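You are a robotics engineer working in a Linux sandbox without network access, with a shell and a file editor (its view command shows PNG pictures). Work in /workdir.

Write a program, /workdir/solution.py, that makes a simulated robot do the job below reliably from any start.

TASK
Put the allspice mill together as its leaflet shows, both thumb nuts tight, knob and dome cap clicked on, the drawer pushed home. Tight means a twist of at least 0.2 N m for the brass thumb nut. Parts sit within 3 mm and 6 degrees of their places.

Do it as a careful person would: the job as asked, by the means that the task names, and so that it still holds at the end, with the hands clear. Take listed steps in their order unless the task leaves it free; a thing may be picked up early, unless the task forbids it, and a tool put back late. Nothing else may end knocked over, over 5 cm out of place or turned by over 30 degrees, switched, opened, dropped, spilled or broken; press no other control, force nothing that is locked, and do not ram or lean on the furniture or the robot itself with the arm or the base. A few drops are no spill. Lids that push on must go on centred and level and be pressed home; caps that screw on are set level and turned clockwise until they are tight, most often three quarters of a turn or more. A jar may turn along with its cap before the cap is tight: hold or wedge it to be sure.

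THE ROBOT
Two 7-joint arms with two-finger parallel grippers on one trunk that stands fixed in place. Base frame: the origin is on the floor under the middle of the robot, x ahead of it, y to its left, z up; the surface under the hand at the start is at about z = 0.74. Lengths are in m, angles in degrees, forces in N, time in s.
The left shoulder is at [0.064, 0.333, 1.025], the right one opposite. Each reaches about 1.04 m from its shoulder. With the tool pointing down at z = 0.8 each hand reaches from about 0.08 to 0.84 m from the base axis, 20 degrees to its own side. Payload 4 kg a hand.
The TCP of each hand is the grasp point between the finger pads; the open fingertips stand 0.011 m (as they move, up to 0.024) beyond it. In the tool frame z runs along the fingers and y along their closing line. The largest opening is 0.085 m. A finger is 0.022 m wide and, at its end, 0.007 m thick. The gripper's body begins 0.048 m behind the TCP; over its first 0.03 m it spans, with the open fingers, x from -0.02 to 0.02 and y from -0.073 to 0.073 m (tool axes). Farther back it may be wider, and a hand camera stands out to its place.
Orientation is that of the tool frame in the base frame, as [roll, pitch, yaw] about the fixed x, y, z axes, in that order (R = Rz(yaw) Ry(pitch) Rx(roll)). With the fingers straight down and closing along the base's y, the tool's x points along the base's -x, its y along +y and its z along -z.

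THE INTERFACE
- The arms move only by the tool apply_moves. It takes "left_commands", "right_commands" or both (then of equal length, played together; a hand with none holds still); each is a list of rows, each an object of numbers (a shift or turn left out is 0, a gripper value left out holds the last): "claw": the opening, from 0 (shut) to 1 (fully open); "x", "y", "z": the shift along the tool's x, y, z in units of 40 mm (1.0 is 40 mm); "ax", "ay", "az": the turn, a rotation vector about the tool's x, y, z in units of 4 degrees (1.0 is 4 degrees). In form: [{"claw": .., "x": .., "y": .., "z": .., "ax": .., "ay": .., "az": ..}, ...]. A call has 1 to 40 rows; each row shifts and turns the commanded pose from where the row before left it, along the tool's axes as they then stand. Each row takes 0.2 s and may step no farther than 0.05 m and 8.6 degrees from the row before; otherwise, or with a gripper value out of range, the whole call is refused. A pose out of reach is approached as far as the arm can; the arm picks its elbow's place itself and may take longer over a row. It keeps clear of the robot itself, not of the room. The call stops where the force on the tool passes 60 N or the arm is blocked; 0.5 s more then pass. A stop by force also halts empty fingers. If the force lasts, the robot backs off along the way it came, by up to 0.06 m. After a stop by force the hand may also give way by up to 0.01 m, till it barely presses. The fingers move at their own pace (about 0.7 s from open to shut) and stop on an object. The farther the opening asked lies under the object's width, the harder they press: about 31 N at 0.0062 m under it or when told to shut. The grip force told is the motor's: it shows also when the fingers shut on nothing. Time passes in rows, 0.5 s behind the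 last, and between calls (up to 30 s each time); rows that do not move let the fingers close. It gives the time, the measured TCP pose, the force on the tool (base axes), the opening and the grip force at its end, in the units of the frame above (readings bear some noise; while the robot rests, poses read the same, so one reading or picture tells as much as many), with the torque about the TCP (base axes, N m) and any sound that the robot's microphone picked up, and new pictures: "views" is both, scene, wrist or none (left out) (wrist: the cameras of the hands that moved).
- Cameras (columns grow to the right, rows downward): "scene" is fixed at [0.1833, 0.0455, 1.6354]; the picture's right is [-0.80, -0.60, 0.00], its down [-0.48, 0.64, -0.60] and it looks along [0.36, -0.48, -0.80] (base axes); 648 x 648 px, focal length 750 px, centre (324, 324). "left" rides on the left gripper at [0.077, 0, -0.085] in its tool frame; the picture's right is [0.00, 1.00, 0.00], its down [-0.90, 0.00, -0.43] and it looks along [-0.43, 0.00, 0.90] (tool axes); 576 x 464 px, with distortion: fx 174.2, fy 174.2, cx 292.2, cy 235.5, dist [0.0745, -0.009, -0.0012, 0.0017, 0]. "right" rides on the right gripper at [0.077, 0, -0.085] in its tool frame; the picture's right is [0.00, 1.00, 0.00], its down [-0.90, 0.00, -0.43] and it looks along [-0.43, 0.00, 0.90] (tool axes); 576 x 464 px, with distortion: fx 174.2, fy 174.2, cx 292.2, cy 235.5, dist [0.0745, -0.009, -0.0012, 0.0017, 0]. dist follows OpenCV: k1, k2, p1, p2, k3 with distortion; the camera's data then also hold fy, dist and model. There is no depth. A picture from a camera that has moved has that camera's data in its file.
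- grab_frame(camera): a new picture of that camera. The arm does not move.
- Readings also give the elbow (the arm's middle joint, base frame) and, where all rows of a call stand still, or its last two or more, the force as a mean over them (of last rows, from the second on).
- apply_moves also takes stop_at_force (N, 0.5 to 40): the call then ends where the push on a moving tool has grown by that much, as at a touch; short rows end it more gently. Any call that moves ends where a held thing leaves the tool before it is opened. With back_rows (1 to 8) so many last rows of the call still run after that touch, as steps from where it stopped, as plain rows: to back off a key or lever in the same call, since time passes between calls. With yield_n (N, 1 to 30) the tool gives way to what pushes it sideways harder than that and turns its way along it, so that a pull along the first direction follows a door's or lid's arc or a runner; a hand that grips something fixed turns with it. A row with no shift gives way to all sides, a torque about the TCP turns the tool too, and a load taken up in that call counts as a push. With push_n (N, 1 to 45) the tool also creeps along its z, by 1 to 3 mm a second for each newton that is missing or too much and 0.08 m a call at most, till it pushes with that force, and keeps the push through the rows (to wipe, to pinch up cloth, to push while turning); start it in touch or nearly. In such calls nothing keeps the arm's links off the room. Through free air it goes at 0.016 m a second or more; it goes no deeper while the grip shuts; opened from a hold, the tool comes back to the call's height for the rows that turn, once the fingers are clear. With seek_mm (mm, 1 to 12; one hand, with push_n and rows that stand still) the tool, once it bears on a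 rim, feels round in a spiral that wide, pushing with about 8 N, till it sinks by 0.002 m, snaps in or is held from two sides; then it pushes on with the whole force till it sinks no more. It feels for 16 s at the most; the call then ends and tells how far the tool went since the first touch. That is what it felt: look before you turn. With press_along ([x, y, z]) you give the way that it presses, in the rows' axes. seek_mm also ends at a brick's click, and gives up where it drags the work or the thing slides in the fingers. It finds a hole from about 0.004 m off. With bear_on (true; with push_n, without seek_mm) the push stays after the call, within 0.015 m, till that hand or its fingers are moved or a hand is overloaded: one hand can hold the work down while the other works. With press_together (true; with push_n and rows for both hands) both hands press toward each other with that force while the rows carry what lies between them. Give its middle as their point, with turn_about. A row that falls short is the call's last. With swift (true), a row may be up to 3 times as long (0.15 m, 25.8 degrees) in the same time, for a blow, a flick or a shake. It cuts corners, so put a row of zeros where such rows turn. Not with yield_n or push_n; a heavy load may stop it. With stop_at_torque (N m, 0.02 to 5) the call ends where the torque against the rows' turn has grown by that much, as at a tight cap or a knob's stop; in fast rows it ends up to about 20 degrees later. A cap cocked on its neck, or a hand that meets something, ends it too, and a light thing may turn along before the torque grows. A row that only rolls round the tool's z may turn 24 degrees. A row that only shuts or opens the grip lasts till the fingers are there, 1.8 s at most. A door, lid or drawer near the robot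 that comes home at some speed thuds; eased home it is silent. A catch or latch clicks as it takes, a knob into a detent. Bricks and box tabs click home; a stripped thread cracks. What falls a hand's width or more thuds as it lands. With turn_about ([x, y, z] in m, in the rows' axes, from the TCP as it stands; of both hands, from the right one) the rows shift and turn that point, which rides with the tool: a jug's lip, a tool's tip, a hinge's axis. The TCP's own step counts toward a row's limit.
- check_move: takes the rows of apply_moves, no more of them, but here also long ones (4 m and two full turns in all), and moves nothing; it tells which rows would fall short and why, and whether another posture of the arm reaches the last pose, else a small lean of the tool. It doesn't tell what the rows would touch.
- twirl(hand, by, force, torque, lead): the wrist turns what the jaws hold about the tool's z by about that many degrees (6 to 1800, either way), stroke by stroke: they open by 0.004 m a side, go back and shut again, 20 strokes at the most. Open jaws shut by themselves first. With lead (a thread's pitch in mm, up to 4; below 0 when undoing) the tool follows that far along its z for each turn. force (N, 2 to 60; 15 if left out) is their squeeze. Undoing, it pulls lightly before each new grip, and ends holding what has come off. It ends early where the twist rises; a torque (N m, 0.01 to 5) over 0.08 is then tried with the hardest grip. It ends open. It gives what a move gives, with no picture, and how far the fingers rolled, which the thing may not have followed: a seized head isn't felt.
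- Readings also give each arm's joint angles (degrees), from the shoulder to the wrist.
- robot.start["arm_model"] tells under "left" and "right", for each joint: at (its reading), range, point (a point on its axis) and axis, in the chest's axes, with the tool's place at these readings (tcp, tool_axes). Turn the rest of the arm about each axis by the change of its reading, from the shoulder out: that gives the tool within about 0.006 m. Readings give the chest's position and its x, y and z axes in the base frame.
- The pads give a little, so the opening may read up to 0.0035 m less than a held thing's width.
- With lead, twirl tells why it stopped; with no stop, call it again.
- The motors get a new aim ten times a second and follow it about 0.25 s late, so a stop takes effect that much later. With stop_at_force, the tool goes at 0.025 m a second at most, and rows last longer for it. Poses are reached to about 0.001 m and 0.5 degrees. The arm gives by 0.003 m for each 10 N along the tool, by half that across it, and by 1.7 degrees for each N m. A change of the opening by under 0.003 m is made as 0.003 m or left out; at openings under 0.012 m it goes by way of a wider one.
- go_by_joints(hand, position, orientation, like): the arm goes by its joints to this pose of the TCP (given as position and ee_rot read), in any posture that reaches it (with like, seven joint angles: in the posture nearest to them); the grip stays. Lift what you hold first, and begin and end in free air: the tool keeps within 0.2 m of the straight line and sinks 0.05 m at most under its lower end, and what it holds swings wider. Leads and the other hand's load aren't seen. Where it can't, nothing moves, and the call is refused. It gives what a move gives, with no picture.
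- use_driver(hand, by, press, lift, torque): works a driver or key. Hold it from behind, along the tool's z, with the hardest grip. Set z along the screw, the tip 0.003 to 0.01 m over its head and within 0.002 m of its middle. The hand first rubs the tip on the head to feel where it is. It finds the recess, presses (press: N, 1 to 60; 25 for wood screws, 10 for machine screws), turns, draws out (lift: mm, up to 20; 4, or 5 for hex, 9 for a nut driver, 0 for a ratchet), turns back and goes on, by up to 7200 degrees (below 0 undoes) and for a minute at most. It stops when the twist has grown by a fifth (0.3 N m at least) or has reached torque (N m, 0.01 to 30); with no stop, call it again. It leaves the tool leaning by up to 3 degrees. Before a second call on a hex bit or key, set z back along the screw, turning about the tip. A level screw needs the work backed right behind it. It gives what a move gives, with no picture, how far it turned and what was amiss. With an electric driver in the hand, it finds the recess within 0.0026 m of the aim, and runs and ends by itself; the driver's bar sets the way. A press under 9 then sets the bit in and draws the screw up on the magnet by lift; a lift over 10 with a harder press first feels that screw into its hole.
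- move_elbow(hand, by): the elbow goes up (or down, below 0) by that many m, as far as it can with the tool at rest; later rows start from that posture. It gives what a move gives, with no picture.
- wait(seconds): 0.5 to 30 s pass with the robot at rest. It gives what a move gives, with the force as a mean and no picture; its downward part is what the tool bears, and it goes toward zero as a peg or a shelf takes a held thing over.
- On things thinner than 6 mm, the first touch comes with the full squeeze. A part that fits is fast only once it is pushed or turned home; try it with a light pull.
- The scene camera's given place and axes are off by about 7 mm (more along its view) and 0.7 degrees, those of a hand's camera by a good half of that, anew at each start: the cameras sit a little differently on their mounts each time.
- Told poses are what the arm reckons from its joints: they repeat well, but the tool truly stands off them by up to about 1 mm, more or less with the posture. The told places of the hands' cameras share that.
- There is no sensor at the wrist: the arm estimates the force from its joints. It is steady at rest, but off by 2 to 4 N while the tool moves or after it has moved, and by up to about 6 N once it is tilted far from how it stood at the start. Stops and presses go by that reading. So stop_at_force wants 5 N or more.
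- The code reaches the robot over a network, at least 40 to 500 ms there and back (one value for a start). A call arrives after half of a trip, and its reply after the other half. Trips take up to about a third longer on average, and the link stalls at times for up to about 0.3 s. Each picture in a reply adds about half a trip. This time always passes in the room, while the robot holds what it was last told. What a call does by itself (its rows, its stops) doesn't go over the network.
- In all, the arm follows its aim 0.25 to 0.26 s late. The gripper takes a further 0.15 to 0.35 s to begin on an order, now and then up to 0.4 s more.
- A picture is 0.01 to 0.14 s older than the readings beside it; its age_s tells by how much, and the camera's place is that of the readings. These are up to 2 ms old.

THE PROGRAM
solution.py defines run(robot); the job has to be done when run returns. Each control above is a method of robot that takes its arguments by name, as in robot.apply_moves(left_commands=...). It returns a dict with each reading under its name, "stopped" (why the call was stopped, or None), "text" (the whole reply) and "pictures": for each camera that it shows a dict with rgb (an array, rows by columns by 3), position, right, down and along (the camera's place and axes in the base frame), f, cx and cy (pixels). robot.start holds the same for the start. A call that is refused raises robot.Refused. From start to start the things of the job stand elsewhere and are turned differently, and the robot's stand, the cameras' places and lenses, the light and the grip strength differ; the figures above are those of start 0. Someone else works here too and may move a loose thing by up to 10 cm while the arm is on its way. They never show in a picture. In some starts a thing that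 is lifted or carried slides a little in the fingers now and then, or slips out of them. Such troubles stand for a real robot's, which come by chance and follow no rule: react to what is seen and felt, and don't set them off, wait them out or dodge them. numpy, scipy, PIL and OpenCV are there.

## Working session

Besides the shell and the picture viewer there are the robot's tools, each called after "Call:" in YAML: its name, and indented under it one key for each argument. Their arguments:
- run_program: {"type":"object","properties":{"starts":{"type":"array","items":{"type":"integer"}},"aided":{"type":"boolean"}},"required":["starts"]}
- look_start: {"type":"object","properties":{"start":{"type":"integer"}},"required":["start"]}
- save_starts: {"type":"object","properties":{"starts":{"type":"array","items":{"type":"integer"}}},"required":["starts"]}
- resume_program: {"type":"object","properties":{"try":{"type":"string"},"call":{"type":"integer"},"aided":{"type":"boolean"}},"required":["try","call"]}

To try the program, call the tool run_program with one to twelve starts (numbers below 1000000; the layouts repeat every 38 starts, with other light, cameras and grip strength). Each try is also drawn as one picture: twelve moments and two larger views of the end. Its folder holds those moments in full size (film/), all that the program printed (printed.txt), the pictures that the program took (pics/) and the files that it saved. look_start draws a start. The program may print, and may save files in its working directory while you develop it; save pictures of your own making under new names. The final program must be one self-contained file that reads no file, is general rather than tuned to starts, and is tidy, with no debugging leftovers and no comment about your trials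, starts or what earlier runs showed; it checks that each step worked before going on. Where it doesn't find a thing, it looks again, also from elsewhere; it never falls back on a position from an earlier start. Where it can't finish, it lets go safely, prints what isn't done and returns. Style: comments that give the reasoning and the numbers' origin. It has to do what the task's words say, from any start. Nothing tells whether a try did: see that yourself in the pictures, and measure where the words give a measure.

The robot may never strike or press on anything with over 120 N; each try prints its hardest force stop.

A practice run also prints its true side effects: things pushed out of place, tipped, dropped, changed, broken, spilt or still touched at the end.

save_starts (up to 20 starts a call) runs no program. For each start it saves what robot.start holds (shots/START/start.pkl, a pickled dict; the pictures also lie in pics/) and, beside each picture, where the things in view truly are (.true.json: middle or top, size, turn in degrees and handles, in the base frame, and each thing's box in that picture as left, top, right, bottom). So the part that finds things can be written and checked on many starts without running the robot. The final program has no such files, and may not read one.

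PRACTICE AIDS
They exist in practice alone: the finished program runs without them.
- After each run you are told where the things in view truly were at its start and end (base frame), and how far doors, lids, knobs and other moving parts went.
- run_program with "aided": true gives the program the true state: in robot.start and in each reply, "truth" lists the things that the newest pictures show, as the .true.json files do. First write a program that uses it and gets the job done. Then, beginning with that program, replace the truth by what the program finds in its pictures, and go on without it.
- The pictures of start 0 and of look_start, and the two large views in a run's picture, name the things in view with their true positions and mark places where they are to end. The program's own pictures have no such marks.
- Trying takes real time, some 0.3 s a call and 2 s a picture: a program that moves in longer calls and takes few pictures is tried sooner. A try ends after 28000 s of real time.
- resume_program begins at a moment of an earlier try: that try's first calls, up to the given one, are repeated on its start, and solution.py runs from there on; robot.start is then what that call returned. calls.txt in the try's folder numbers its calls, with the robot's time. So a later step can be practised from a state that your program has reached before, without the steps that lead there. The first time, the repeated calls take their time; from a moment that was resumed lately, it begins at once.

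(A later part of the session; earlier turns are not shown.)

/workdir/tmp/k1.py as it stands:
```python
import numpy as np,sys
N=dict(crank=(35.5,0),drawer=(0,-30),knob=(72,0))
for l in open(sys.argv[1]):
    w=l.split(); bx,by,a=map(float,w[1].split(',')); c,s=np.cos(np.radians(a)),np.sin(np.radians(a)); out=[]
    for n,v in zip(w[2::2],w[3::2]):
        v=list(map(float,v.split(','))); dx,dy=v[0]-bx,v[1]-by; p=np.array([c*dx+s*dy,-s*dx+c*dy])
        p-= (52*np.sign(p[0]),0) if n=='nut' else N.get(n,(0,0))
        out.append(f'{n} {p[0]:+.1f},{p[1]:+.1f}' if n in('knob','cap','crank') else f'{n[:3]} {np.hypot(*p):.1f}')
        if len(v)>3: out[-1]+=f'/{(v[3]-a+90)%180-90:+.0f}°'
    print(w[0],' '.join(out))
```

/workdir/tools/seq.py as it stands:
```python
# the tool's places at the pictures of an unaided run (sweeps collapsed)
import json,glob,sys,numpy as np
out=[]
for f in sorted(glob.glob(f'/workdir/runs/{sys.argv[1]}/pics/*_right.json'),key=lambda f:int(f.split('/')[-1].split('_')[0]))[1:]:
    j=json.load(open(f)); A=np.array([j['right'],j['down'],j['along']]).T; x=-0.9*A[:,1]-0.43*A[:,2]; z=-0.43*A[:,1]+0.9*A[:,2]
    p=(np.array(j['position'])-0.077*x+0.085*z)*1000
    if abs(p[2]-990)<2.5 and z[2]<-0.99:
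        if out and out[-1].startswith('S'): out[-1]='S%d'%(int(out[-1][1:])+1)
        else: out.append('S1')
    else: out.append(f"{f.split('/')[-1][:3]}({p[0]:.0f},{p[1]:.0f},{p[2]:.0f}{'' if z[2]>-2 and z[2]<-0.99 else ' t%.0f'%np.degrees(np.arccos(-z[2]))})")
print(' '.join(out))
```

Call:
run_program:
  starts: [240,241,243,245,246,247,254,257,258,259,264,265]

```text
start 240: the program ran to its end; ended at 923 s after 343 calls; force stops 0; side effects: none; picture: runs/040_start240/film.png
truly, at the start (base frame, m): walnut mill box middle [0.651, -0.384, 0.806], turned -98.0 degrees; ring burr middle [0.372, -0.452, 0.75], turned -167.0 degrees; burr spindle middle [0.698, -0.208, 0.804], turned -90.0 degrees; copper hopper middle [0.551, -0.104, 0.763], turned -110.0 degrees; iron bridge middle [0.643, -0.173, 0.767], turned -90.0 degrees; brass bush middle [0.449, -0.149, 0.75], turned -57.0 degrees; red grind ring middle [0.694, -0.541, 0.747], turned 3.0 degrees; steel crank middle [0.457, -0.463, 0.749], turned -36.0 degrees; catch drawer middle [0.484, -0.23, 0.76], turned -104.0 degrees; brass thumb nut middle [0.529, -0.379, 0.747], turned 134.0 degrees; brass thumb nut middle [0.489, -0.572, 0.747], turned 37.0 degrees; black dome cap middle [0.386, -0.369, 0.749], turned 118.0 degrees; walnut crank knob middle [0.638, -0.525, 0.754], turned -91.0 degrees; cork stopper middle [0.482, -0.049, 0.752], turned -90.0 degrees; cork stopper middle [0.482, 0.013, 0.752], turned -90.0 degrees; price sign middle [0.56, 0.015, 0.763], turned -90.0 degrees
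truly, at the end (base frame, m): walnut mill box middle [0.651, -0.384, 0.806], turned -98.0 degrees; ring burr middle [0.651, -0.384, 0.818], turned -97.0 degrees; burr spindle middle [0.651, -0.384, 0.856], turned -98.0 degrees; copper hopper middle [0.651, -0.384, 0.831], turned -103.0 degrees; iron bridge middle [0.65, -0.383, 0.858], turned -98.0 degrees; brass bush middle [0.65, -0.383, 0.864], turned -53.0 degrees; red grind ring middle [0.65, -0.384, 0.881], turned -7.0 degrees; steel crank middle [0.646, -0.419, 0.898], turned -97.0 degrees; catch drawer middle [0.621, -0.38, 0.772], turned -98.0 degrees; brass thumb nut middle [0.644, -0.435, 0.869], turned 97.0 degrees; brass thumb nut middle [0.658, -0.332, 0.869], turned 17.0 degrees; black dome cap middle [0.651, -0.384, 0.913], turned 109.0 degrees; walnut crank knob middle [0.642, -0.456, 0.906], turned -87.0 degrees; lemongrass stalk middle [0.497, 0.399, 0.787], turned -90.0 degrees; top rail middle [0.497, 0.225, 0.746], turned -88.0 degrees; spindle stand middle [0.67, -0.173, 0.751], turned -90.0 degrees
The mill is put together.

start 241: the program ran to its end; ended at 1059 s after 402 calls; force stops 0; side effects: none; picture: runs/040_start241/film.png
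truly, at the start (base frame, m): walnut mill box middle [0.648, -0.356, 0.806], turned -90.0 degrees; ring burr middle [0.414, -0.429, 0.75], turned 85.0 degrees; burr spindle middle [0.715, -0.225, 0.804], turned -91.0 degrees; copper hopper middle [0.521, -0.392, 0.763], turned 178.0 degrees; iron bridge middle [0.66, -0.189, 0.767], turned -91.0 degrees; brass bush middle [0.775, -0.092, 0.75], turned 130.0 degrees; red grind ring middle [0.691, -0.559, 0.747], turned -177.0 degrees; steel crank middle [0.698, -0.659, 0.749], turned -85.0 degrees; catch drawer middle [0.393, -0.34, 0.76], turned -114.0 degrees; brass thumb nut middle [0.433, -0.246, 0.747], turned -125.0 degrees; brass thumb nut middle [0.504, -0.552, 0.747], turned -45.0 degrees; black dome cap middle [0.394, -0.593, 0.749], turned 173.0 degrees; walnut crank knob middle [0.531, -0.271, 0.754], turned 167.0 degrees; cork stopper middle [0.482, -0.049, 0.752], turned -90.0 degrees; cork stopper middle [0.482, 0.013, 0.752], turned -90.0 degrees; cork stopper middle [0.482, 0.075, 0.752], turned -90.0 degrees
truly, at the end (base frame, m): walnut mill box middle [0.648, -0.356, 0.806], turned -90.0 degrees; ring burr middle [0.649, -0.356, 0.818], turned 90.0 degrees; burr spindle middle [0.648, -0.356, 0.856], turned -90.0 degrees; copper hopper middle [0.648, -0.356, 0.831], turned 164.0 degrees; iron bridge middle [0.648, -0.355, 0.858], turned -90.0 degrees; brass bush middle [0.648, -0.356, 0.864], turned -143.0 degrees; red grind ring middle [0.648, -0.356, 0.881], turned -173.0 degrees; steel crank middle [0.648, -0.392, 0.898], turned -90.0 degrees; catch drawer middle [0.618, -0.355, 0.772], turned -90.0 degrees; brass thumb nut middle [0.648, -0.304, 0.869], turned -145.0 degrees; brass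 thumb nut middle [0.648, -0.408, 0.869], turned -69.0 degrees; black dome cap middle [0.648, -0.356, 0.913], turned -173.0 degrees; walnut crank knob middle [0.648, -0.429, 0.906], turned 161.0 degrees; lemongrass stalk middle [0.497, 0.399, 0.787], turned -90.0 degrees; top rail middle [0.497, 0.225, 0.746], turned -88.0 degrees; spindle stand middle [0.687, -0.19, 0.751], turned -92.0 degrees
The mill is put together.

start 243: the program ran to its end; ended at 670 s after 309 calls; force stops 0; side effects: none; picture: runs/040_start243/film.png
truly, at the start (base frame, m): walnut mill box middle [0.659, -0.362, 0.806], turned -88.0 degrees; ring burr middle [0.579, -0.538, 0.75], turned 10.0 degrees; burr spindle middle [0.716, -0.219, 0.804], turned -88.0 degrees; copper hopper middle [0.555, -0.116, 0.763], turned -18.0 degrees; iron bridge middle [0.66, -0.186, 0.767], turned -88.0 degrees; brass bush middle [0.431, -0.271, 0.75], turned -167.0 degrees; red grind ring middle [0.69, -0.48, 0.747], turned 60.0 degrees; steel crank middle [0.606, -0.666, 0.749], turned -86.0 degrees; catch drawer middle [0.438, -0.434, 0.76], turned -174.0 degrees; brass thumb nut middle [0.476, -0.269, 0.747], turned -32.0 degrees; brass thumb nut middle [0.542, -0.289, 0.747], turned 59.0 degrees; black dome cap middle [0.598, -0.486, 0.749], turned -82.0 degrees; walnut crank knob middle [0.529, -0.447, 0.754], turned 174.0 degrees; cork stopper middle [0.482, -0.049, 0.752], turned -90.0 degrees; cork stopper middle [0.482, 0.013, 0.752], turned -90.0 degrees; price sign middle [0.56, 0.015, 0.763], turned -90.0 degrees
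truly, at the end (base frame, m): walnut mill box middle [0.659, -0.362, 0.806], turned -88.0 degrees; ring burr middle [0.659, -0.362, 0.818], turned 91.0 degrees; burr spindle middle [0.659, -0.362, 0.856], turned -88.0 degrees; copper hopper middle [0.659, -0.362, 0.831], turned -16.0 degrees; iron bridge middle [0.658, -0.361, 0.858], turned -88.0 degrees; brass bush middle [0.658, -0.362, 0.864], turned -165.0 degrees; red grind ring middle [0.658, -0.362, 0.881], turned 62.0 degrees; steel crank middle [0.66, -0.398, 0.898], turned -88.0 degrees; catch drawer middle [0.629, -0.364, 0.772], turned -88.0 degrees; brass thumb nut middle [0.657, -0.31, 0.869], turned -74.0 degrees; brass thumb nut middle [0.661, -0.414, 0.869], turned 44.0 degrees; black dome cap middle [0.659, -0.362, 0.913], turned -82.0 degrees; walnut crank knob middle [0.661, -0.435, 0.906], turned 171.0 degrees; lemongrass stalk middle [0.497, 0.399, 0.787], turned -90.0 degrees; top rail middle [0.497, 0.225, 0.746], turned -88.0 degrees; spindle stand middle [0.687, -0.185, 0.751], turned -88.0 degrees
The mill is put together.

start 245: the program ran to its end; ended at 1029 s after 368 calls; force stops 0; side effects: none; picture: runs/040_start245/film.png
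truly, at the start (base frame, m): walnut mill box middle [0.475, -0.56, 0.806], turned -72.0 degrees; ring burr middle [0.742, -0.398, 0.75], turned -155.0 degrees; burr spindle middle [0.815, -0.2, 0.804], turned -90.0 degrees; copper hopper middle [0.535, -0.137, 0.763], turned -69.0 degrees; iron bridge middle [0.76, -0.165, 0.767], turned -90.0 degrees; brass bush middle [0.709, -0.179, 0.75], turned 62.0 degrees; red grind ring middle [0.706, -0.515, 0.747], turned 140.0 degrees; steel crank middle [0.458, -0.41, 0.749], turned 165.0 degrees; catch drawer middle [0.611, -0.37, 0.76], turned -104.0 degrees; brass thumb nut middle [0.826, -0.687, 0.747], turned -146.0 degrees; brass thumb nut middle [0.621, -0.25, 0.747], turned 83.0 degrees; black dome cap middle [0.492, -0.318, 0.749], turned -85.0 degrees; walnut crank knob middle [0.722, -0.593, 0.754], turned -4.0 degrees; red grinder crank middle [0.191, -0.625, 0.754], turned 90.0 degrees; square column middle [0.212, -0.727, 0.78], turned -180.0 degrees; cork stopper middle [0.582, -0.049, 0.752], turned -90.0 degrees
truly, at the end (base frame, m): walnut mill box middle [0.475, -0.558, 0.806], turned -72.0 degrees; ring burr middle [0.474, -0.558, 0.818], turned 106.0 degrees; burr spindle middle [0.474, -0.559, 0.856], turned -71.0 degrees; copper hopper middle [0.475, -0.558, 0.831], turned -66.0 degrees; iron bridge middle [0.474, -0.558, 0.858], turned -72.0 degrees; brass bush middle [0.474, -0.558, 0.864], turned 63.0 degrees; red grind ring middle [0.474, -0.559, 0.881], turned 157.0 degrees; steel crank middle [0.486, -0.593, 0.898], turned -71.0 degrees; catch drawer middle [0.446, -0.567, 0.772], turned -72.0 degrees; brass thumb nut middle [0.49, -0.608, 0.869], turned 147.0 degrees; brass thumb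 nut middle [0.459, -0.509, 0.869], turned 69.0 degrees; black dome cap middle [0.474, -0.559, 0.913], turned -82.0 degrees; walnut crank knob middle [0.498, -0.628, 0.906], turned 0.0 degrees; lemongrass stalk middle [0.597, 0.399, 0.787], turned -90.0 degrees; cork stopper middle [0.582, -0.049, 0.752], turned -90.0 degrees
The mill is put together.

start 246: the program ran to its end; ended at 818 s after 329 calls; force stops 0; side effects: none; picture: runs/040_start246/film.png
truly, at the start (base frame, m): walnut mill box middle [0.624, -0.414, 0.806], turned 122.0 degrees; ring burr middle [0.398, -0.447, 0.75], turned -136.0 degrees; burr spindle middle [0.715, -0.25, 0.804], turned -90.0 degrees; copper hopper middle [0.789, -0.1, 0.763], turned 20.0 degrees; iron bridge middle [0.66, -0.215, 0.767], turned -90.0 degrees; brass bush middle [0.607, -0.139, 0.75], turned -175.0 degrees; red grind ring middle [0.616, -0.55, 0.747], turned -53.0 degrees; steel crank middle [0.495, -0.757, 0.749], turned -169.0 degrees; catch drawer middle [0.452, -0.306, 0.76], turned 124.0 degrees; brass thumb nut middle [0.677, -0.658, 0.747], turned -79.0 degrees; brass thumb nut middle [0.762, -0.715, 0.747], turned -74.0 degrees; black dome cap middle [0.67, -0.56, 0.749], turned -109.0 degrees; walnut crank knob middle [0.463, -0.486, 0.754], turned -26.0 degrees; cork stopper middle [0.482, -0.037, 0.752], turned -90.0 degrees; cork stopper middle [0.482, -0.099, 0.752], turned -90.0 degrees; price sign middle [0.56, -0.035, 0.763], turned -90.0 degrees
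truly, at the end (base frame, m): walnut mill box middle [0.579, -0.466, 0.806], turned 123.0 degrees; ring burr middle [0.579, -0.466, 0.818], turned -56.0 degrees; burr spindle middle [0.579, -0.466, 0.856], turned -56.0 degrees; copper hopper middle [0.58, -0.466, 0.831], turned 43.0 degrees; iron bridge middle [0.579, -0.467, 0.858], turned -57.0 degrees; brass bush middle [0.579, -0.466, 0.864], turned -163.0 degrees; red grind ring middle [0.579, -0.466, 0.881], turned -43.0 degrees; steel crank middle [0.559, -0.436, 0.898], turned 124.0 degrees; catch drawer middle [0.604, -0.45, 0.772], turned 123.0 degrees; brass thumb nut middle [0.55, -0.423, 0.869], turned -87.0 degrees; brass thumb nut middle [0.607, -0.51, 0.869], turned -101.0 degrees; black dome cap middle [0.578, -0.465, 0.913], turned -107.0 degrees; walnut crank knob middle [0.538, -0.405, 0.906], turned -25.0 degrees; lemongrass stalk middle [0.497, 0.349, 0.787], turned -90.0 degrees; cork stopper middle [0.482, -0.099, 0.752], turned -90.0 degrees; spindle stand middle [0.687, -0.215, 0.751], turned -90.0 degrees
The mill is put together.

start 247: the program ran to its end; ended at 770 s after 304 calls; force stops 0; side effects: none; picture: runs/040_start247/film.png
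truly, at the start (base frame, m): walnut mill box middle [0.633, -0.307, 0.806], turned -166.0 degrees; ring burr middle [0.702, -0.487, 0.75], turned 5.0 degrees; burr spindle middle [0.749, -0.151, 0.804], turned -99.0 degrees; copper hopper middle [0.479, -0.209, 0.763], turned 42.0 degrees; iron bridge middle [0.701, -0.108, 0.767], turned -99.0 degrees; brass bush middle [0.766, -0.268, 0.75], turned -177.0 degrees; red grind ring middle [0.597, -0.548, 0.747], turned -66.0 degrees; steel crank middle [0.743, -0.652, 0.749], turned -148.0 degrees; catch drawer middle [0.427, -0.462, 0.76], turned -157.0 degrees; brass thumb nut middle [0.531, -0.512, 0.747], turned -134.0 degrees; brass thumb nut middle [0.673, -0.572, 0.747], turned -121.0 degrees; walnut crank knob middle [0.587, -0.428, 0.754], turned 114.0 degrees; cork stopper middle [0.532, 0.001, 0.752], turned -90.0 degrees; cork stopper middle [0.532, 0.063, 0.752], turned -90.0 degrees; price sign middle [0.61, 0.065, 0.763], turned -90.0 degrees; rack upright middle [0.677, 0.037, 0.782], turned -90.0 degrees
truly, at the end (base frame, m): walnut mill box middle [0.632, -0.306, 0.806], turned -166.0 degrees; ring burr middle [0.633, -0.307, 0.818], turned 14.0 degrees; burr spindle middle [0.631, -0.306, 0.856], turned -75.0 degrees; copper hopper middle [0.632, -0.306, 0.831], turned 11.0 degrees; iron bridge middle [0.632, -0.307, 0.858], turned 13.0 degrees; brass bush middle [0.632, -0.306, 0.864], turned -132.0 degrees; red grind ring middle [0.631, -0.306, 0.881], turned -51.0 degrees; steel crank middle [0.596, -0.316, 0.898], turned -165.0 degrees; catch drawer middle [0.625, -0.277, 0.772], turned -166.0 degrees; brass thumb nut middle [0.582, -0.319, 0.869], turned -138.0 degrees; brass thumb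 nut middle [0.683, -0.294, 0.869], turned -142.0 degrees; black dome cap middle [0.63, -0.307, 0.913], turned -68.0 degrees; walnut crank knob middle [0.56, -0.325, 0.905], turned 112.0 degrees; lemongrass stalk middle [0.547, 0.449, 0.787], turned -90.0 degrees; top rail middle [0.547, 0.275, 0.746], turned -88.0 degrees; cork stopper middle [0.532, 0.125, 0.752], turned -90.0 degrees
The mill is put together.

start 254: the program ran to its end; ended at 725 s after 301 calls; force stops 0; side effects: none; picture: runs/040_start254/film.png
truly, at the start (base frame, m): walnut mill box middle [0.647, -0.385, 0.806], turned -87.0 degrees; ring burr middle [0.511, -0.625, 0.75], turned -37.0 degrees; burr spindle middle [0.661, -0.225, 0.804], turned -87.0 degrees; copper hopper middle [0.478, -0.11, 0.763], turned 175.0 degrees; iron bridge middle [0.604, -0.194, 0.767], turned -87.0 degrees; brass bush middle [0.802, -0.049, 0.75], turned -100.0 degrees; red grind ring middle [0.578, -0.716, 0.747], turned 2.0 degrees; steel crank middle [0.509, -0.368, 0.749], turned -130.0 degrees; catch drawer middle [0.47, -0.225, 0.76], turned 63.0 degrees; brass thumb nut middle [0.382, -0.526, 0.747], turned -80.0 degrees; brass thumb nut middle [0.387, -0.398, 0.747], turned -12.0 degrees; black dome cap middle [0.436, -0.372, 0.749], turned -87.0 degrees; walnut crank knob middle [0.642, -0.599, 0.754], turned 82.0 degrees; cork stopper middle [0.482, -0.049, 0.752], turned -90.0 degrees; cork stopper middle [0.482, 0.013, 0.752], turned -90.0 degrees; cork stopper middle [0.482, 0.075, 0.752], turned -90.0 degrees
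truly, at the end (base frame, m): walnut mill box middle [0.647, -0.385, 0.806], turned -87.0 degrees; ring burr middle [0.648, -0.385, 0.818], turned -88.0 degrees; burr spindle middle [0.648, -0.385, 0.856], turned -87.0 degrees; copper hopper middle [0.648, -0.386, 0.831], turned 178.0 degrees; iron bridge middle [0.647, -0.384, 0.858], turned -87.0 degrees; brass bush middle [0.647, -0.385, 0.864], turned -132.0 degrees; red grind ring middle [0.647, -0.385, 0.881], turned 29.0 degrees; steel crank middle [0.65, -0.421, 0.898], turned -86.0 degrees; catch drawer middle [0.617, -0.387, 0.772], turned -87.0 degrees; brass thumb nut middle [0.644, -0.333, 0.869], turned -92.0 degrees; brass thumb nut middle [0.65, -0.437, 0.869], turned -39.0 degrees; black dome cap middle [0.648, -0.386, 0.913], turned -86.0 degrees; walnut crank knob middle [0.653, -0.458, 0.906], turned 85.0 degrees; lemongrass stalk middle [0.497, 0.399, 0.787], turned -90.0 degrees; spindle stand middle [0.631, -0.192, 0.751], turned -87.0 degrees; top rail middle [0.497, 0.225, 0.746], turned -88.0 degrees
The mill is put together.

start 257: the program ran to its end; ended at 889 s after 333 calls; force stops 0; side effects: none; picture: runs/040_start257/film.png
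truly, at the start (base frame, m): walnut mill box middle [0.682, -0.431, 0.806], turned -104.0 degrees; ring burr middle [0.55, -0.475, 0.75], turned -12.0 degrees; burr spindle middle [0.765, -0.25, 0.804], turned -90.0 degrees; copper hopper middle [0.494, -0.201, 0.763], turned 83.0 degrees; iron bridge middle [0.71, -0.215, 0.767], turned -90.0 degrees; brass bush middle [0.83, -0.105, 0.75], turned 32.0 degrees; red grind ring middle [0.673, -0.703, 0.747], turned 126.0 degrees; steel crank middle [0.517, -0.612, 0.749], turned 61.0 degrees; catch drawer middle [0.597, -0.191, 0.76], turned -8.0 degrees; brass thumb nut middle [0.662, -0.545, 0.747], turned -87.0 degrees; brass thumb nut middle [0.478, -0.483, 0.747], turned 138.0 degrees; black dome cap middle [0.473, -0.432, 0.749], turned -169.0 degrees; walnut crank knob middle [0.503, -0.285, 0.754], turned 142.0 degrees; cork stopper middle [0.532, -0.037, 0.752], turned -90.0 degrees; cork stopper middle [0.532, 0.025, 0.752], turned -90.0 degrees; cork stopper middle [0.532, -0.099, 0.752], turned -90.0 degrees
truly, at the end (base frame, m): walnut mill box middle [0.682, -0.431, 0.806], turned -104.0 degrees; ring burr middle [0.683, -0.431, 0.818], turned 77.0 degrees; copper hopper middle [0.682, -0.432, 0.831], turned 84.0 degrees; iron bridge middle [0.683, -0.43, 0.858], turned -104.0 degrees; brass bush middle [0.683, -0.431, 0.864], turned -19.0 degrees; red grind ring middle [0.683, -0.431, 0.881], turned 131.0 degrees; steel crank middle [0.674, -0.466, 0.898], turned -104.0 degrees; catch drawer middle [0.653, -0.423, 0.772], turned -104.0 degrees; brass thumb nut middle [0.67, -0.481, 0.869], turned -112.0 degrees; brass thumb nut middle [0.695, -0.38, 0.869], turned 128.0 degrees; black dome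 cap middle [0.683, -0.431, 0.913], turned -167.0 degrees; walnut crank knob middle [0.665, -0.502, 0.906], turned 149.0 degrees; lemongrass stalk middle [0.547, 0.349, 0.787], turned -90.0 degrees; cork stopper middle [0.532, -0.099, 0.752], turned -90.0 degrees; top rail middle [0.547, 0.175, 0.746], turned -88.0 degrees; cork stopper middle [0.532, -0.037, 0.752], turned -90.0 degrees
The mill is put together.

start 258: the program ran to its end; ended at 837 s after 346 calls; force stops 0; side effects: none; picture: runs/040_start258/film.png
truly, at the start (base frame, m): walnut mill box middle [0.623, -0.423, 0.806], turned 159.0 degrees; ring burr middle [0.728, -0.584, 0.75], turned -138.0 degrees; burr spindle middle [0.765, -0.234, 0.804], turned -89.0 degrees; copper hopper middle [0.46, -0.309, 0.763], turned 94.0 degrees; iron bridge middle [0.709, -0.199, 0.767], turned -89.0 degrees; brass bush middle [0.84, -0.11, 0.75], turned -162.0 degrees; red grind ring middle [0.753, -0.35, 0.747], turned -169.0 degrees; steel crank middle [0.377, -0.549, 0.749], turned -160.0 degrees; catch drawer middle [0.579, -0.256, 0.76], turned -97.0 degrees; brass thumb nut middle [0.62, -0.637, 0.747], turned -13.0 degrees; brass thumb nut middle [0.505, -0.559, 0.747], turned -136.0 degrees; black dome cap middle [0.633, -0.579, 0.749], turned -70.0 degrees; walnut crank knob middle [0.463, -0.467, 0.754], turned 105.0 degrees; cork stopper middle [0.532, -0.037, 0.752], turned -90.0 degrees; cork stopper middle [0.532, 0.025, 0.752], turned -90.0 degrees; cork stopper middle [0.532, -0.099, 0.752], turned -90.0 degrees
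truly, at the end (base frame, m): walnut mill box middle [0.582, -0.452, 0.806], turned 160.0 degrees; ring burr middle [0.582, -0.452, 0.818], turned -20.0 degrees; burr spindle middle [0.583, -0.452, 0.856], turned -110.0 degrees; copper hopper middle [0.583, -0.452, 0.831], turned 134.0 degrees; iron bridge middle [0.583, -0.452, 0.858], turned -20.0 degrees; brass bush middle [0.583, -0.452, 0.864], turned -105.0 degrees; red grind ring middle [0.583, -0.452, 0.881], turned -172.0 degrees; steel crank middle [0.549, -0.44, 0.898], turned 160.0 degrees; catch drawer middle [0.593, -0.424, 0.772], turned 160.0 degrees; brass thumb nut middle [0.631, -0.47, 0.869], turned 31.0 degrees; brass thumb nut middle [0.533, -0.435, 0.869], turned -88.0 degrees; black dome cap middle [0.582, -0.452, 0.913], turned -74.0 degrees; walnut crank knob middle [0.514, -0.427, 0.906], turned 88.0 degrees; lemongrass stalk middle [0.547, 0.349, 0.787], turned -90.0 degrees; cork stopper middle [0.532, -0.099, 0.752], turned -90.0 degrees; top rail middle [0.547, 0.175, 0.746], turned -88.0 degrees
The mill is put together.

start 259: the program ran to its end; ended at 1257 s after 425 calls; force stops 0; side effects: none; picture: runs/040_start259/film.png
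truly, at the start (base frame, m): walnut mill box middle [0.749, -0.691, 0.806], turned 19.0 degrees; ring burr middle [0.452, -0.233, 0.75], turned 140.0 degrees; burr spindle middle [0.672, -0.273, 0.804], turned -94.0 degrees; copper hopper middle [0.448, -0.146, 0.763], turned -31.0 degrees; iron bridge middle [0.62, -0.234, 0.767], turned -94.0 degrees; brass bush middle [0.654, -0.084, 0.75], turned -122.0 degrees; red grind ring middle [0.605, -0.485, 0.747], turned -150.0 degrees; steel crank middle [0.517, -0.567, 0.749], turned 149.0 degrees; catch drawer middle [0.646, -0.401, 0.76], turned -95.0 degrees; brass thumb nut middle [0.554, -0.404, 0.747], turned -87.0 degrees; brass thumb nut middle [0.677, -0.564, 0.747], turned 94.0 degrees; black dome cap middle [0.557, -0.218, 0.749], turned -84.0 degrees; walnut crank knob middle [0.509, -0.461, 0.754], turned -79.0 degrees; cork stopper middle [0.482, -0.049, 0.752], turned -90.0 degrees; cork stopper middle [0.482, 0.013, 0.752], turned -90.0 degrees; price sign middle [0.56, 0.015, 0.763], turned -90.0 degrees
truly, at the end (base frame, m): walnut mill box middle [0.552, -0.7, 0.806], turned -10.0 degrees; ring burr middle [0.552, -0.699, 0.818], turned 170.0 degrees; burr spindle middle [0.552, -0.699, 0.856], turned -101.0 degrees; copper hopper middle [0.552, -0.7, 0.831], turned 4.0 degrees; iron bridge middle [0.551, -0.699, 0.858], turned -10.0 degrees; brass bush middle [0.552, -0.699, 0.864], turned -116.0 degrees; red grind ring middle [0.552, -0.699, 0.881], turned 124.0 degrees; steel crank middle [0.588, -0.706, 0.898], turned -11.0 degrees; catch drawer middle [0.546, -0.729, 0.772], turned -10.0 degrees; brass thumb nut middle [0.5, -0.691, 0.869], turned -106.0 degrees; brass thumb nut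 middle [0.603, -0.709, 0.869], turned 64.0 degrees; black dome cap middle [0.553, -0.699, 0.913], turned -93.0 degrees; walnut crank knob middle [0.624, -0.713, 0.906], turned -27.0 degrees; lemongrass stalk middle [0.497, 0.399, 0.787], turned -90.0 degrees; spindle stand middle [0.647, -0.236, 0.751], turned -94.0 degrees; top rail middle [0.497, 0.225, 0.746], turned -88.0 degrees
The mill is put together.

start 264: the program ran to its end; ended at 789 s after 307 calls; force stops 0; side effects: none; picture: runs/040_start264/film.png
truly, at the start (base frame, m): walnut mill box middle [0.661, -0.46, 0.806], turned -89.0 degrees; ring burr middle [0.466, -0.615, 0.75], turned -31.0 degrees; burr spindle middle [0.665, -0.292, 0.804], turned -66.0 degrees; copper hopper middle [0.417, -0.292, 0.763], turned 148.0 degrees; iron bridge middle [0.601, -0.282, 0.767], turned -66.0 degrees; brass bush middle [0.422, -0.179, 0.75], turned 31.0 degrees; red grind ring middle [0.644, -0.588, 0.747], turned 123.0 degrees; steel crank middle [0.533, -0.444, 0.749], turned -80.0 degrees; catch drawer middle [0.449, -0.499, 0.76], turned -18.0 degrees; brass thumb nut middle [0.548, -0.679, 0.747], turned -113.0 degrees; brass thumb nut middle [0.556, -0.835, 0.747], turned -100.0 degrees; black dome cap middle [0.425, -0.706, 0.749], turned 26.0 degrees; walnut crank knob middle [0.721, -0.725, 0.754], turned 0.0 degrees; header sign middle [0.701, -0.085, 0.83], turned -90.0 degrees; rack upright middle [0.627, -0.057, 0.782], turned -90.0 degrees; rack upright middle [0.627, -0.113, 0.782], turned -90.0 degrees
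truly, at the end (base frame, m): walnut mill box middle [0.661, -0.46, 0.806], turned -89.0 degrees; ring burr middle [0.661, -0.46, 0.818], turned -89.0 degrees; burr spindle middle [0.661, -0.46, 0.856], turned -88.0 degrees; copper hopper middle [0.661, -0.46, 0.831], turned 150.0 degrees; iron bridge middle [0.661, -0.459, 0.858], turned -89.0 degrees; brass bush middle [0.661, -0.46, 0.864], turned 31.0 degrees; red grind ring middle [0.661, -0.46, 0.881], turned 124.0 degrees; steel crank middle [0.662, -0.496, 0.898], turned -89.0 degrees; catch drawer middle [0.631, -0.46, 0.772], turned -89.0 degrees; brass thumb nut middle [0.662, -0.512, 0.869], turned -120.0 degrees; brass thumb nut middle [0.66, -0.408, 0.869], turned -92.0 degrees; black dome cap middle [0.661, -0.461, 0.913], turned 57.0 degrees; walnut crank knob middle [0.663, -0.533, 0.906], turned 17.0 degrees; lemongrass stalk middle [0.497, 0.299, 0.787], turned -90.0 degrees; cork stopper middle [0.482, -0.149, 0.752], turned -90.0 degrees; spindle stand middle [0.625, -0.271, 0.751], turned -66.0 degrees
The mill is put together.

start 265: the program ran to its end; ended at 719 s after 303 calls; force stops 0; side effects: none; picture: runs/040_start265/film.png
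truly, at the start (base frame, m): walnut mill box middle [0.705, -0.336, 0.806], turned -95.0 degrees; ring burr middle [0.451, -0.629, 0.75], turned 2.0 degrees; burr spindle middle [0.738, -0.198, 0.804], turned -89.0 degrees; copper hopper middle [0.447, -0.339, 0.763], turned 127.0 degrees; iron bridge middle [0.682, -0.164, 0.767], turned -89.0 degrees; brass bush middle [0.898, -0.119, 0.75], turned -81.0 degrees; red grind ring middle [0.708, -0.634, 0.747], turned 9.0 degrees; steel crank middle [0.548, -0.251, 0.749], turned 41.0 degrees; catch drawer middle [0.422, -0.206, 0.76], turned 93.0 degrees; brass thumb nut middle [0.667, -0.486, 0.747], turned 31.0 degrees; brass thumb nut middle [0.537, -0.449, 0.747], turned 82.0 degrees; black dome cap middle [0.524, -0.544, 0.749], turned -80.0 degrees; walnut crank knob middle [0.529, -0.393, 0.754], turned -136.0 degrees; price sign middle [0.61, 0.015, 0.763], turned -90.0 degrees; cork stopper middle [0.532, 0.013, 0.752], turned -90.0 degrees; cork stopper middle [0.532, -0.049, 0.752], turned -90.0 degrees
truly, at the end (base frame, m): walnut mill box middle [0.705, -0.336, 0.806], turned -95.0 degrees; ring burr middle [0.705, -0.335, 0.818], turned 85.0 degrees; burr spindle middle [0.705, -0.336, 0.856], turned -96.0 degrees; copper hopper middle [0.706, -0.336, 0.831], turned 122.0 degrees; iron bridge middle [0.706, -0.335, 0.858], turned -95.0 degrees; brass bush middle [0.706, -0.336, 0.864], turned -81.0 degrees; red grind ring middle [0.706, -0.336, 0.881], turned 6.0 degrees; steel crank middle [0.702, -0.372, 0.898], turned -95.0 degrees; catch drawer middle [0.675, -0.333, 0.772], turned -95.0 degrees; brass thumb nut middle [0.7, -0.387, 0.869], turned 7.0 degrees; brass thumb nut middle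 [0.709, -0.284, 0.869], turned 47.0 degrees; black dome cap middle [0.705, -0.337, 0.913], turned -71.0 degrees; walnut crank knob middle [0.699, -0.409, 0.906], turned -141.0 degrees; lemongrass stalk middle [0.547, 0.399, 0.787], turned -90.0 degrees; top rail middle [0.547, 0.225, 0.746], turned -88.0 degrees; cork stopper middle [0.532, -0.049, 0.752], turned -90.0 degrees
The mill is put together.
```

```bash
cd /workdir; cat > tmp/t040.txt <<'E'
240 651,-384,-98 burr 651,-384,818,-97 spindle 651,-384,856 hopper 651,-384,831 bridge 650,-383,858,-98 bush 650,-383,864 ring 650,-384,881 crank 646,-419,898,-97 drawer 621,-380,772,-98 nut 644,-435,869 nut 658,-332,869 cap 651,-384,913 knob 642,-456,906
241 648,-356,-90 burr 649,-356,818,90 spindle 648,-356,856 hopper 648,-356,831 bridge 648,-355,858,-90 bush 648,-356,864 ring 648,-356,881 crank 648,-392,898,-90 drawer 618,-355,772,-90 nut 648,-304,869 nut 648,-408,869 cap 648,-356,913 knob 648,-429,906
243 659,-362,-88 burr 659,-362,818,91 spindle 659,-362,856 hopper 659,-362,831 bridge 658,-361,858,-88 bush 658,-362,864 ring 658,-362,881 crank 660,-398,898,-88 drawer 629,-364,772,-88 nut 657,-310,869 nut 661,-414,869 cap 659,-362,913 knob 661,-435,906
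245 475,-558,-72 burr 474,-558,818,106 spindle 474,-559,856 hopper 475,-558,831 bridge 474,-558,858,-72 bush 474,-558,864 ring 474,-559,881 crank 486,-593,898,-71 drawer 446,-567,772,-72 nut 490,-608,869 nut 459,-509,869 cap 474,-559,913 knob 498,-628,906
246 579,-466,123 burr 579,-466,818,-56 spindle 579,-466,856 hopper 580,-466,831 bridge 579,-467,858,-57 bush 579,-466,864 ring 579,-466,881 crank 559,-436,898,124 drawer 604,-450,772,123 nut 550,-423,869 nut 607,-510,869 cap 578,-465,913 knob 538,-405,906
247 632,-306,-166 burr 633,-307,818,14 spindle 631,-306,856 hopper 632,-306,831 bridge 632,-307,858,13 bush 632,-306,864 ring 631,-306,881 crank 596,-316,898,-165 drawer 625,-277,772,-166 nut 582,-319,869 nut 683,-294,869 cap 630,-307,913 knob 560,-325,905
254 647,-385,-87 burr 648,-385,818,-88 spindle 648,-385,856 hopper 648,-386,831 bridge 647,-384,858,-87 bush 647,-385,864 ring 647,-385,881 crank 650,-421,898,-86 drawer 617,-387,772,-87 nut 644,-333,869 nut 650,-437,869 cap 648,-386,913 knob 653,-458,906
257 682,-431,-104 burr 683,-431,818,77 hopper 682,-432,831 bridge 683,-430,858,-104 bush 683,-431,864 ring 683,-431,881 crank 674,-466,898,-104 drawer 653,-423,772,-104 nut 670,-481,869 nut 695,-380,869 cap 683,-431,913 knob 665,-502,906
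258 582,-452,160 burr 582,-452,818,-20 spindle 583,-452,856 hopper 583,-452,831 bridge 583,-452,858,-20 bush 583,-452,864 ring 583,-452,881 crank 549,-440,898,160 drawer 593,-424,772,160 nut 631,-470,869 nut 533,-435,869 cap 582,-452,913 knob 514,-427,906
259 552,-700,-10 burr 552,-699,818,170 spindle 552,-699,856 hopper 552,-700,831 bridge 551,-699,858,-10 bush 552,-699,864 ring 552,-699,881 crank 588,-706,898,-11 drawer 546,-729,772,-10 nut 500,-691,869 nut 603,-709,869 cap 553,-699,913 knob 624,-713,906
264 661,-460,-89 burr 661,-460,818,-89 spindle 661,-460,856 hopper 661,-460,831 bridge 661,-459,858,-89 bush 661,-460,864 ring 661,-460,881 crank 662,-496,898,-89 drawer 631,-460,772,-89 nut 662,-512,869 nut 660,-408,869 cap 661,-461,913 knob 663,-533,906
265 705,-336,-95 burr 705,-335,818,85 spindle 705,-336,856 hopper 706,-336,831 bridge 706,-335,858,-95 bush 706,-336,864 ring 706,-336,881 crank 702,-372,898,-95 drawer 675,-333,772,-95 nut 700,-387,869 nut 709,-284,869 cap 705,-337,913 knob 699,-409,906
E
python3 tmp/k1.py tmp/t040.txt; for s in 240 241 245 246 247 257 258 259; do echo "== $s"; python3 tools/seq.py 040_start$s; done
```

```text
240 bur 0.0/+1° spi 0.0 hop 0.0 bri 1.4/+0° bus 1.4 rin 1.0 crank -0.1,-0.1/+1° dra 0.3/+0° nut 0.5 nut 0.6 cap -0.0,+0.0 knob +0.6,+1.1
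241 bur 1.0/+0° spi 0.0 hop 0.0 bri 1.0/+0° bus 0.0 rin 0.0 crank +0.5,-0.0/+0° dra 1.0/+0° nut 0.0 nut 0.0 cap +0.0,+0.0 knob +1.0,-0.0
243 bur 0.0/-1° spi 0.0 hop 0.0 bri 1.4/+0° bus 1.0 rin 1.0 crank +0.5,-0.3/+0° dra 1.0/+0° nut 0.2 nut 0.2 cap +0.0,+0.0 knob +1.0,-0.5
245 bur 1.0/-2° spi 1.4 hop 0.0 bri 1.0/+0° bus 1.0 rin 1.4 crank +1.2,-0.4/+1° dra 0.5/+0° nut 1.2 nut 0.5 cap +0.6,-1.3 knob +1.7,+0.2
246 bur 0.0/+1° spi 0.0 hop 1.0 bri 1.0/+0° bus 0.0 rin 0.0 crank +0.6,+0.4/+1° dra 0.4/+0° nut 0.9 nut 0.5 cap +1.4,+0.3 knob +1.5,+1.2
247 bur 1.4/+0° spi 1.0 hop 0.0 bri 1.0/-1° bus 0.0 rin 1.0 crank +1.8,+1.0/+1° dra 0.3/+0° nut 0.6 nut 0.8 cap +2.2,+0.5 knob +2.5,+1.0
254 bur 1.0/-1° spi 1.0 hop 1.4 bri 1.0/+0° bus 0.0 rin 0.0 crank +0.6,+1.1/+1° dra 0.4/+0° nut 0.3 nut 0.3 cap +1.1,+0.9 knob +1.2,+2.2
257 bur 1.0/+1° hop 1.0 bri 1.4/+0° bus 1.0 rin 1.0 crank +0.4,+0.7/+0° dra 0.8/+0° nut 0.7 nut 0.7 cap -0.2,+1.0 knob +1.0,+0.7
258 bur 0.0/+0° spi 1.0 hop 1.0 bri 1.0/+0° bus 1.0 rin 1.0 crank -0.4,+0.0/+0° dra 0.8/+0° nut 0.3 nut 0.8 cap +0.0,-0.0 knob +0.4,-0.2
259 bur 1.0/+0° spi 1.0 hop 0.0 bri 1.4/+0° bus 1.0 rin 1.0 crank +1.0,+0.3/-1° dra 1.0/+0° nut 0.8 nut 0.2 cap +0.8,+1.2 knob +1.2,-0.3
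264 bur 0.0/+0° spi 0.0 hop 0.0 bri 1.0/+0° bus 0.0 rin 0.0 crank +0.5,+0.4/+0° dra 0.5/+0° nut 0.1 nut 0.1 cap +1.0,-0.0 knob +1.0,+0.7
265 bur 1.0/+0° spi 0.0 hop 1.0 bri 1.4/+0° bus 1.0 rin 1.0 crank +0.6,+0.1/+0° dra 0.4/+0° nut 0.9 nut 0.6 cap +1.0,+0.1 knob +1.2,+0.4
== 240
S20 029(650,-395,923) 031(662,-386,924) 032(650,-375,924) 034(372,-452,825) 040(651,-384,870) 046(651,-384,878) 048(699,-209,893) 054(651,-384,946) 061(651,-385,929) 062(552,-105,853) 067(652,-384,999) 075(651,-384,973) 076(642,-173,842) 081(650,-385,964) 092(651,-380,939) 093(529,-379,820) 098(645,-435,923) 104(644,-435,933) 105(644,-436,927) 173(644,-435,929) 174(643,-435,940) 175(488,-573,820) 180(657,-332,923) 185(657,-333,931) 186(657,-333,927) 251(658,-331,928) 252(658,-332,940) 253(447,-150,827) 257(651,-385,971) 264(650,-385,946) 265(693,-540,817) 269(650,-385,964) 274(650,-385,936) 275(651,-384,954) 283(428,-441,821) 289(651,-384,954) 296(428,-441,825) 298(459,-454,835) 299(467,-466,835) 300(452,-472,834) S20 323(368,-479,835) 325(384,-474,835) 326(376,-461,834) 327(351,-443,819) 331(651,-384,964) 337(651,-385,952) 338(637,-525,827) 342(640,-454,965) 343(641,-456,965) 344(641,-455,965) 353(640,-457,943) 354(384,-370,822) 358(650,-383,965) S1 367(650,-386,962) 368(641,-456,965) 372(641,-457,966) 373(641,-456,965) 374(478,-229,834 t20) 379(521,-365,791 t20) 385(568,-372,842 t21) 391(529,-367,850 t20)
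== 241
S20 029(646,-364,923) 031(658,-354,924) 032(646,-343,924) 034(415,-428,827) 040(649,-355,871) 046(649,-355,879) 048(714,-223,895) 053(647,-355,948) 061(648,-356,931) 062(521,-391,855) 067(647,-353,999) 076(647,-355,973) 077(660,-187,844) 082(647,-356,966) 091(648,-353,941) 092(504,-551,822) 097(648,-405,924) 103(649,-407,934) 104(648,-408,929) 181(648,-407,929) 182(647,-407,928) 183(432,-246,822) 187(649,-303,924) 193(648,-302,934) 194(648,-302,929) 258(648,-303,929) 259(648,-302,929) 260(776,-90,832 t11) 267(772,-93,833 t20) 268(725,-97,854) 269(710,-113,925) 270(736,-113,824) S20 293(724,-116,885) 295(732,-134,880) 296(723,-94,856) 306(560,-147,822 t40) 307(562,-121,804) 308(543,-154,804) 309(579,-166,805) 310(565,-145,830) 314(584,-192,800) S20 338(551,-158,802) 339(557,-144,802) 340(543,-139,803) 350(495,-194,821 t35) 351(483,-208,803) 354(482,-207,803) 355(491,-195,803) 357(477,-189,803) 358(482,-198,829) 362(648,-355,975) 368(647,-355,948) 369(691,-558,820) 373(645,-354,965) 379(648,-355,938) 380(647,-356,956) 387(694,-622,820) 391(647,-356,967) 397(648,-355,957) 398(529,-272,828) 403(647,-426,966) 404(648,-427,966) 405(648,-427,966) 413(645,-429,946) S1 420(395,-592,823) 425(650,-356,967) S1 434(649,-354,962) 435(648,-427,967) 436(388,-338,834) 441(517,-354,794) 448(568,-353,845) 454(526,-353,853 t20)
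== 245
S20 029(467,-568,924) 031(484,-564,924) 032(478,-549,924) 034(741,-397,825) 040(475,-559,869) 050(474,-560,878) 051(811,-198,894 t21) 057(470,-557,945 t20) 064(471,-559,930 t20) 066(537,-137,853) 071(477,-560,999) 079(475,-559,972) 080(761,-168,845 t21) 085(477,-564,966 t20) 096(477,-561,942 t20) 097(820,-681,820 t30) 102(490,-602,925 t30) 108(488,-602,934 t30) 109(491,-610,927) 176(491,-609,928) 177(491,-609,940) 178(622,-249,821) 182(609,-269,792) S20 207(622,-261,800) 209(632,-249,800) 210(618,-240,800) 211(748,-149,822) 212(751,-158,822) 213(752,-167,823) 215(758,-231,823) 216(763,-220,822) 217(755,-211,823) 218(762,-199,799) 220(764,-209,805) 221(765,-218,800) 229(764,-224,825) 230(762,-215,822) 231(760,-206,825) S20 254(652,-326,817) 256(662,-314,805) 257(650,-305,805) 258(652,-316,821) 262(460,-510,925) 267(458,-510,933) 269(459,-510,928) 331(459,-509,928) 332(459,-509,928) 333(710,-179,826) 337(476,-558,974) 343(475,-558,947) 344(706,-514,819) 349(475,-557,965) 354(473,-558,938) 355(475,-558,954) 362(491,-418,820) 366(476,-559,964) 372(473,-559,954) 373(723,-591,827) 377(496,-625,965) 378(497,-626,965) 379(496,-627,965) 387(497,-628,947) 388(492,-317,822) 393(474,-557,968) 400(473,-560,962) 401(496,-626,966) 402(604,-367,835 t20) 406(348,-597,794 t20) 412(395,-583,844 t21) 419(361,-593,858)
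== 246
S20 029(623,-423,924) 031(635,-414,924) 032(624,-403,923) 034(617,-548,819) 040(466,-599,820) 046(467,-599,818) 047(625,-412,882) 055(575,-473,882) 057(575,-475,924) 058(589,-469,923) 060(580,-457,924) 061(398,-446,826) 066(579,-466,871) 072(578,-465,878) 073(716,-250,894) 078(579,-465,947) 085(579,-465,930) 086(789,-101,853 t20) 091(577,-466,999 t20) 099(579,-468,975 t20) 100(660,-213,843) 105(580,-466,966) 113(580,-467,940) 114(678,-657,821) 119(550,-423,924) 124(550,-421,933) 125(551,-422,928) 191(550,-422,929) 192(550,-422,928) 194(761,-712,823 t20) 198(604,-506,925 t21) 204(604,-507,934 t21) 205(607,-508,928) 273(608,-507,929) 274(608,-507,929) 275(605,-136,828) 279(577,-465,973) 286(578,-466,948) 287(466,-599,819) 291(578,-465,964) 297(580,-465,940) 298(579,-466,954) 305(531,-749,820) 309(577,-465,964) 315(580,-466,953) 316(463,-485,828) 320(539,-405,967) 321(539,-404,966) 322(540,-405,967) 331(535,-405,945) S1 337(671,-560,822) 341(578,-465,967) 350(578,-464,962) 351(539,-405,967) 355(539,-405,967) 356(539,-405,967) 357(456,-302,835) 361(688,-393,792) 368(646,-420,843) 374(677,-401,859)
== 247
S20 029(630,-316,924) 031(643,-305,923) 032(630,-297,924) 034(701,-486,825) 040(633,-306,870) 046(633,-307,878) 048(749,-151,894 t11) 053(632,-305,946 t11) 061(633,-306,929 t10) 062(479,-209,855) 067(632,-307,1000) 075(632,-306,973) 076(700,-108,841) 081(633,-306,966) 093(631,-303,933) 094(529,-512,822) 099(581,-319,923) 105(581,-319,934) 106(582,-319,928) 177(582,-319,927) 178(581,-319,928) 180(673,-572,822) 184(682,-294,926) 190(682,-294,933) 191(682,-294,928) 259(683,-294,928) 260(682,-294,940) 262(767,-266,829 t11) 266(631,-307,974 t11) 272(631,-306,948 t11) 273(597,-547,820) 278(631,-305,964) 283(631,-305,939) 284(631,-306,954) 292(772,-630,828 t21) 296(629,-302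,972 t20) 301(630,-304,961 t20) 302(587,-428,827) 307(563,-324,965) 308(563,-324,966) 309(562,-324,965) 317(561,-323,945) 318(747,-323,820) 323(633,-305,966) 330(629,-308,962) 331(562,-323,965) 332(425,-457,833) 336(602,-179,793) 343(613,-229,843) 349(604,-191,859)
== 257
S20 029(680,-439,924) 031(692,-432,924) 032(682,-420,924) 034(550,-475,826) 040(682,-431,870) 046(681,-430,877) 048(765,-249,894 t11) 053(682,-431,947 t11) 061(682,-429,929 t10) 062(494,-201,855) 067(681,-429,1000) 075(681,-433,973) 076(709,-214,843) 081(681,-432,966) 091(682,-430,939) 092(661,-544,821) 097(671,-482,924) 106(669,-481,932) 107(669,-481,928) 177(669,-483,928) 178(669,-482,940) 180(477,-483,821) 184(694,-381,924) 190(693,-382,935) 191(693,-380,928) 251(693,-381,928) 252(693,-381,928) 253(828,-111,832 t31) 258(673,-429,975 t30) 265(674,-427,949 t31) 266(673,-704,820 t11) 271(677,-549,916 t11) S20 294(673,-574,807) 296(725,-583,833) 297(673,-589,813) 298(677,-565,821) 302(682,-431,965) 308(682,-430,939) 309(682,-431,954) 316(500,-644,820) 320(682,-432,965) 328(683,-432,954) 329(503,-285,827) 333(664,-500,966) 334(665,-501,965) 335(664,-500,966) 344(663,-502,945) 345(471,-433,822) 349(682,-430,965) 356(681,-433,961) 357(664,-501,966) 361(664,-499,967) 362(664,-500,967) 363(597,-198,834 t20) 368(553,-399,793 t21) 374(601,-411,843 t20) 380(562,-402,851 t20)
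== 258
S20 029(619,-432,923) 031(633,-424,924) 032(624,-412,925) 034(624,-422,883) 042(578,-406,886) 044(575,-416,925) 045(588,-408,925) 047(577,-396,925) S20 074(610,-409,925) 076(620,-420,926) 077(606,-428,925) 079(609,-418,882) 086(579,-458,884) 087(578,-461,923) 089(591,-454,924) 090(582,-442,924) 091(729,-582,826 t11) 096(582,-453,872 t11) 102(582,-451,879 t11) 103(766,-231,894 t11) 108(584,-452,947 t11) 116(583,-452,930 t11) 117(461,-309,854) 122(585,-452,998) 130(583,-452,973) 131(709,-199,844) 136(584,-453,965) 143(586,-453,940) 145(505,-560,821) 149(534,-434,924) 155(534,-434,933) 156(535,-434,928) 225(533,-435,929) 226(533,-435,928) 227(620,-637,822) 232(632,-469,924) 237(631,-470,932) 238(631,-470,929) 302(631,-469,927) 303(631,-470,927) 304(835,-110,830 t20) 308(580,-453,977 t20) 316(582,-455,950 t21) 317(752,-349,819) 321(583,-451,965) 326(584,-453,938) 327(583,-452,955) 335(412,-536,822) 339(584,-452,965) 344(583,-452,953) 345(463,-467,828) 350(515,-426,967) 351(515,-427,967) 352(515,-427,967) 361(514,-426,945) 362(633,-579,824) 367(581,-452,968) 375(582,-451,962) 376(515,-428,966) 377(575,-255,836) 381(627,-330,793) 388(610,-375,844) 394(624,-341,859)
== 259
S20 031(667,-659,924) 033(672,-651,923) 034(676,-643,924) 036(699,-708,909 t11) 046(500,-697,909 t11) 047(562,-684,924) 049(566,-699,924) 050(550,-700,923) 052(563,-706,882) 060(543,-696,884) 061(541,-703,923) 062(555,-702,923) 064(551,-687,923) 065(451,-234,827) 070(470,-322,797) S20 097(454,-263,816) 099(465,-251,816) 100(451,-244,816) 101(455,-252,825) 106(482,-384,804) S20 132(468,-351,816) 133(480,-340,816) 135(469,-330,816) 136(470,-339,826) 141(551,-700,871) 146(551,-699,878) 147(671,-273,895) 152(549,-699,947) 158(551,-701,930) 159(445,-147,854) 164(550,-701,998) 171(550,-700,973) 172(618,-234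,842) 176(548,-700,965) 184(548,-699,939) 185(675,-563,822) 190(602,-708,924) 195(601,-709,933) 196(602,-709,929) 260(602,-709,928) 261(602,-709,940) 262(552,-405,820) 267(501,-691,924) 272(500,-691,932) 273(500,-691,929) 336(500,-690,928) 337(500,-690,927) 338(653,-85,828) 342(553,-700,974) 349(551,-700,947) 350(603,-485,820) 354(568,-636,952) 356(536,-714,961) 357(568,-712,962) 358(560,-682,962) S20 380(608,-570,804) 382(518,-588,862) 383(587,-569,804) 384(571,-614,822 t20) 385(588,-569,805) 386(520,-588,863) 387(609,-570,804) 393(573,-610,821 t30) 398(551,-693,966 t30) 399(522,-693,992 t30) 401(552,-696,965) 402(551,-693,966 t30) 403(520,-693,991 t30) 409(550,-698,941) 410(550,-700,955) 417(547,-585,825) 422(551,-699,970) 427(549,-701,957) 428(508,-462,829 t11) 432(620,-712,968 t11) 433(621,-713,967 t11) 434(621,-713,967 t11) 443(621,-714,943 t11) S1 449(554,-219,822) 453(552,-699,969) 460(551,-699,961) 461(620,-712,967) 462(641,-401,835) 467(527,-827,793) 473(536,-779,842) 479(530,-816,857)
```

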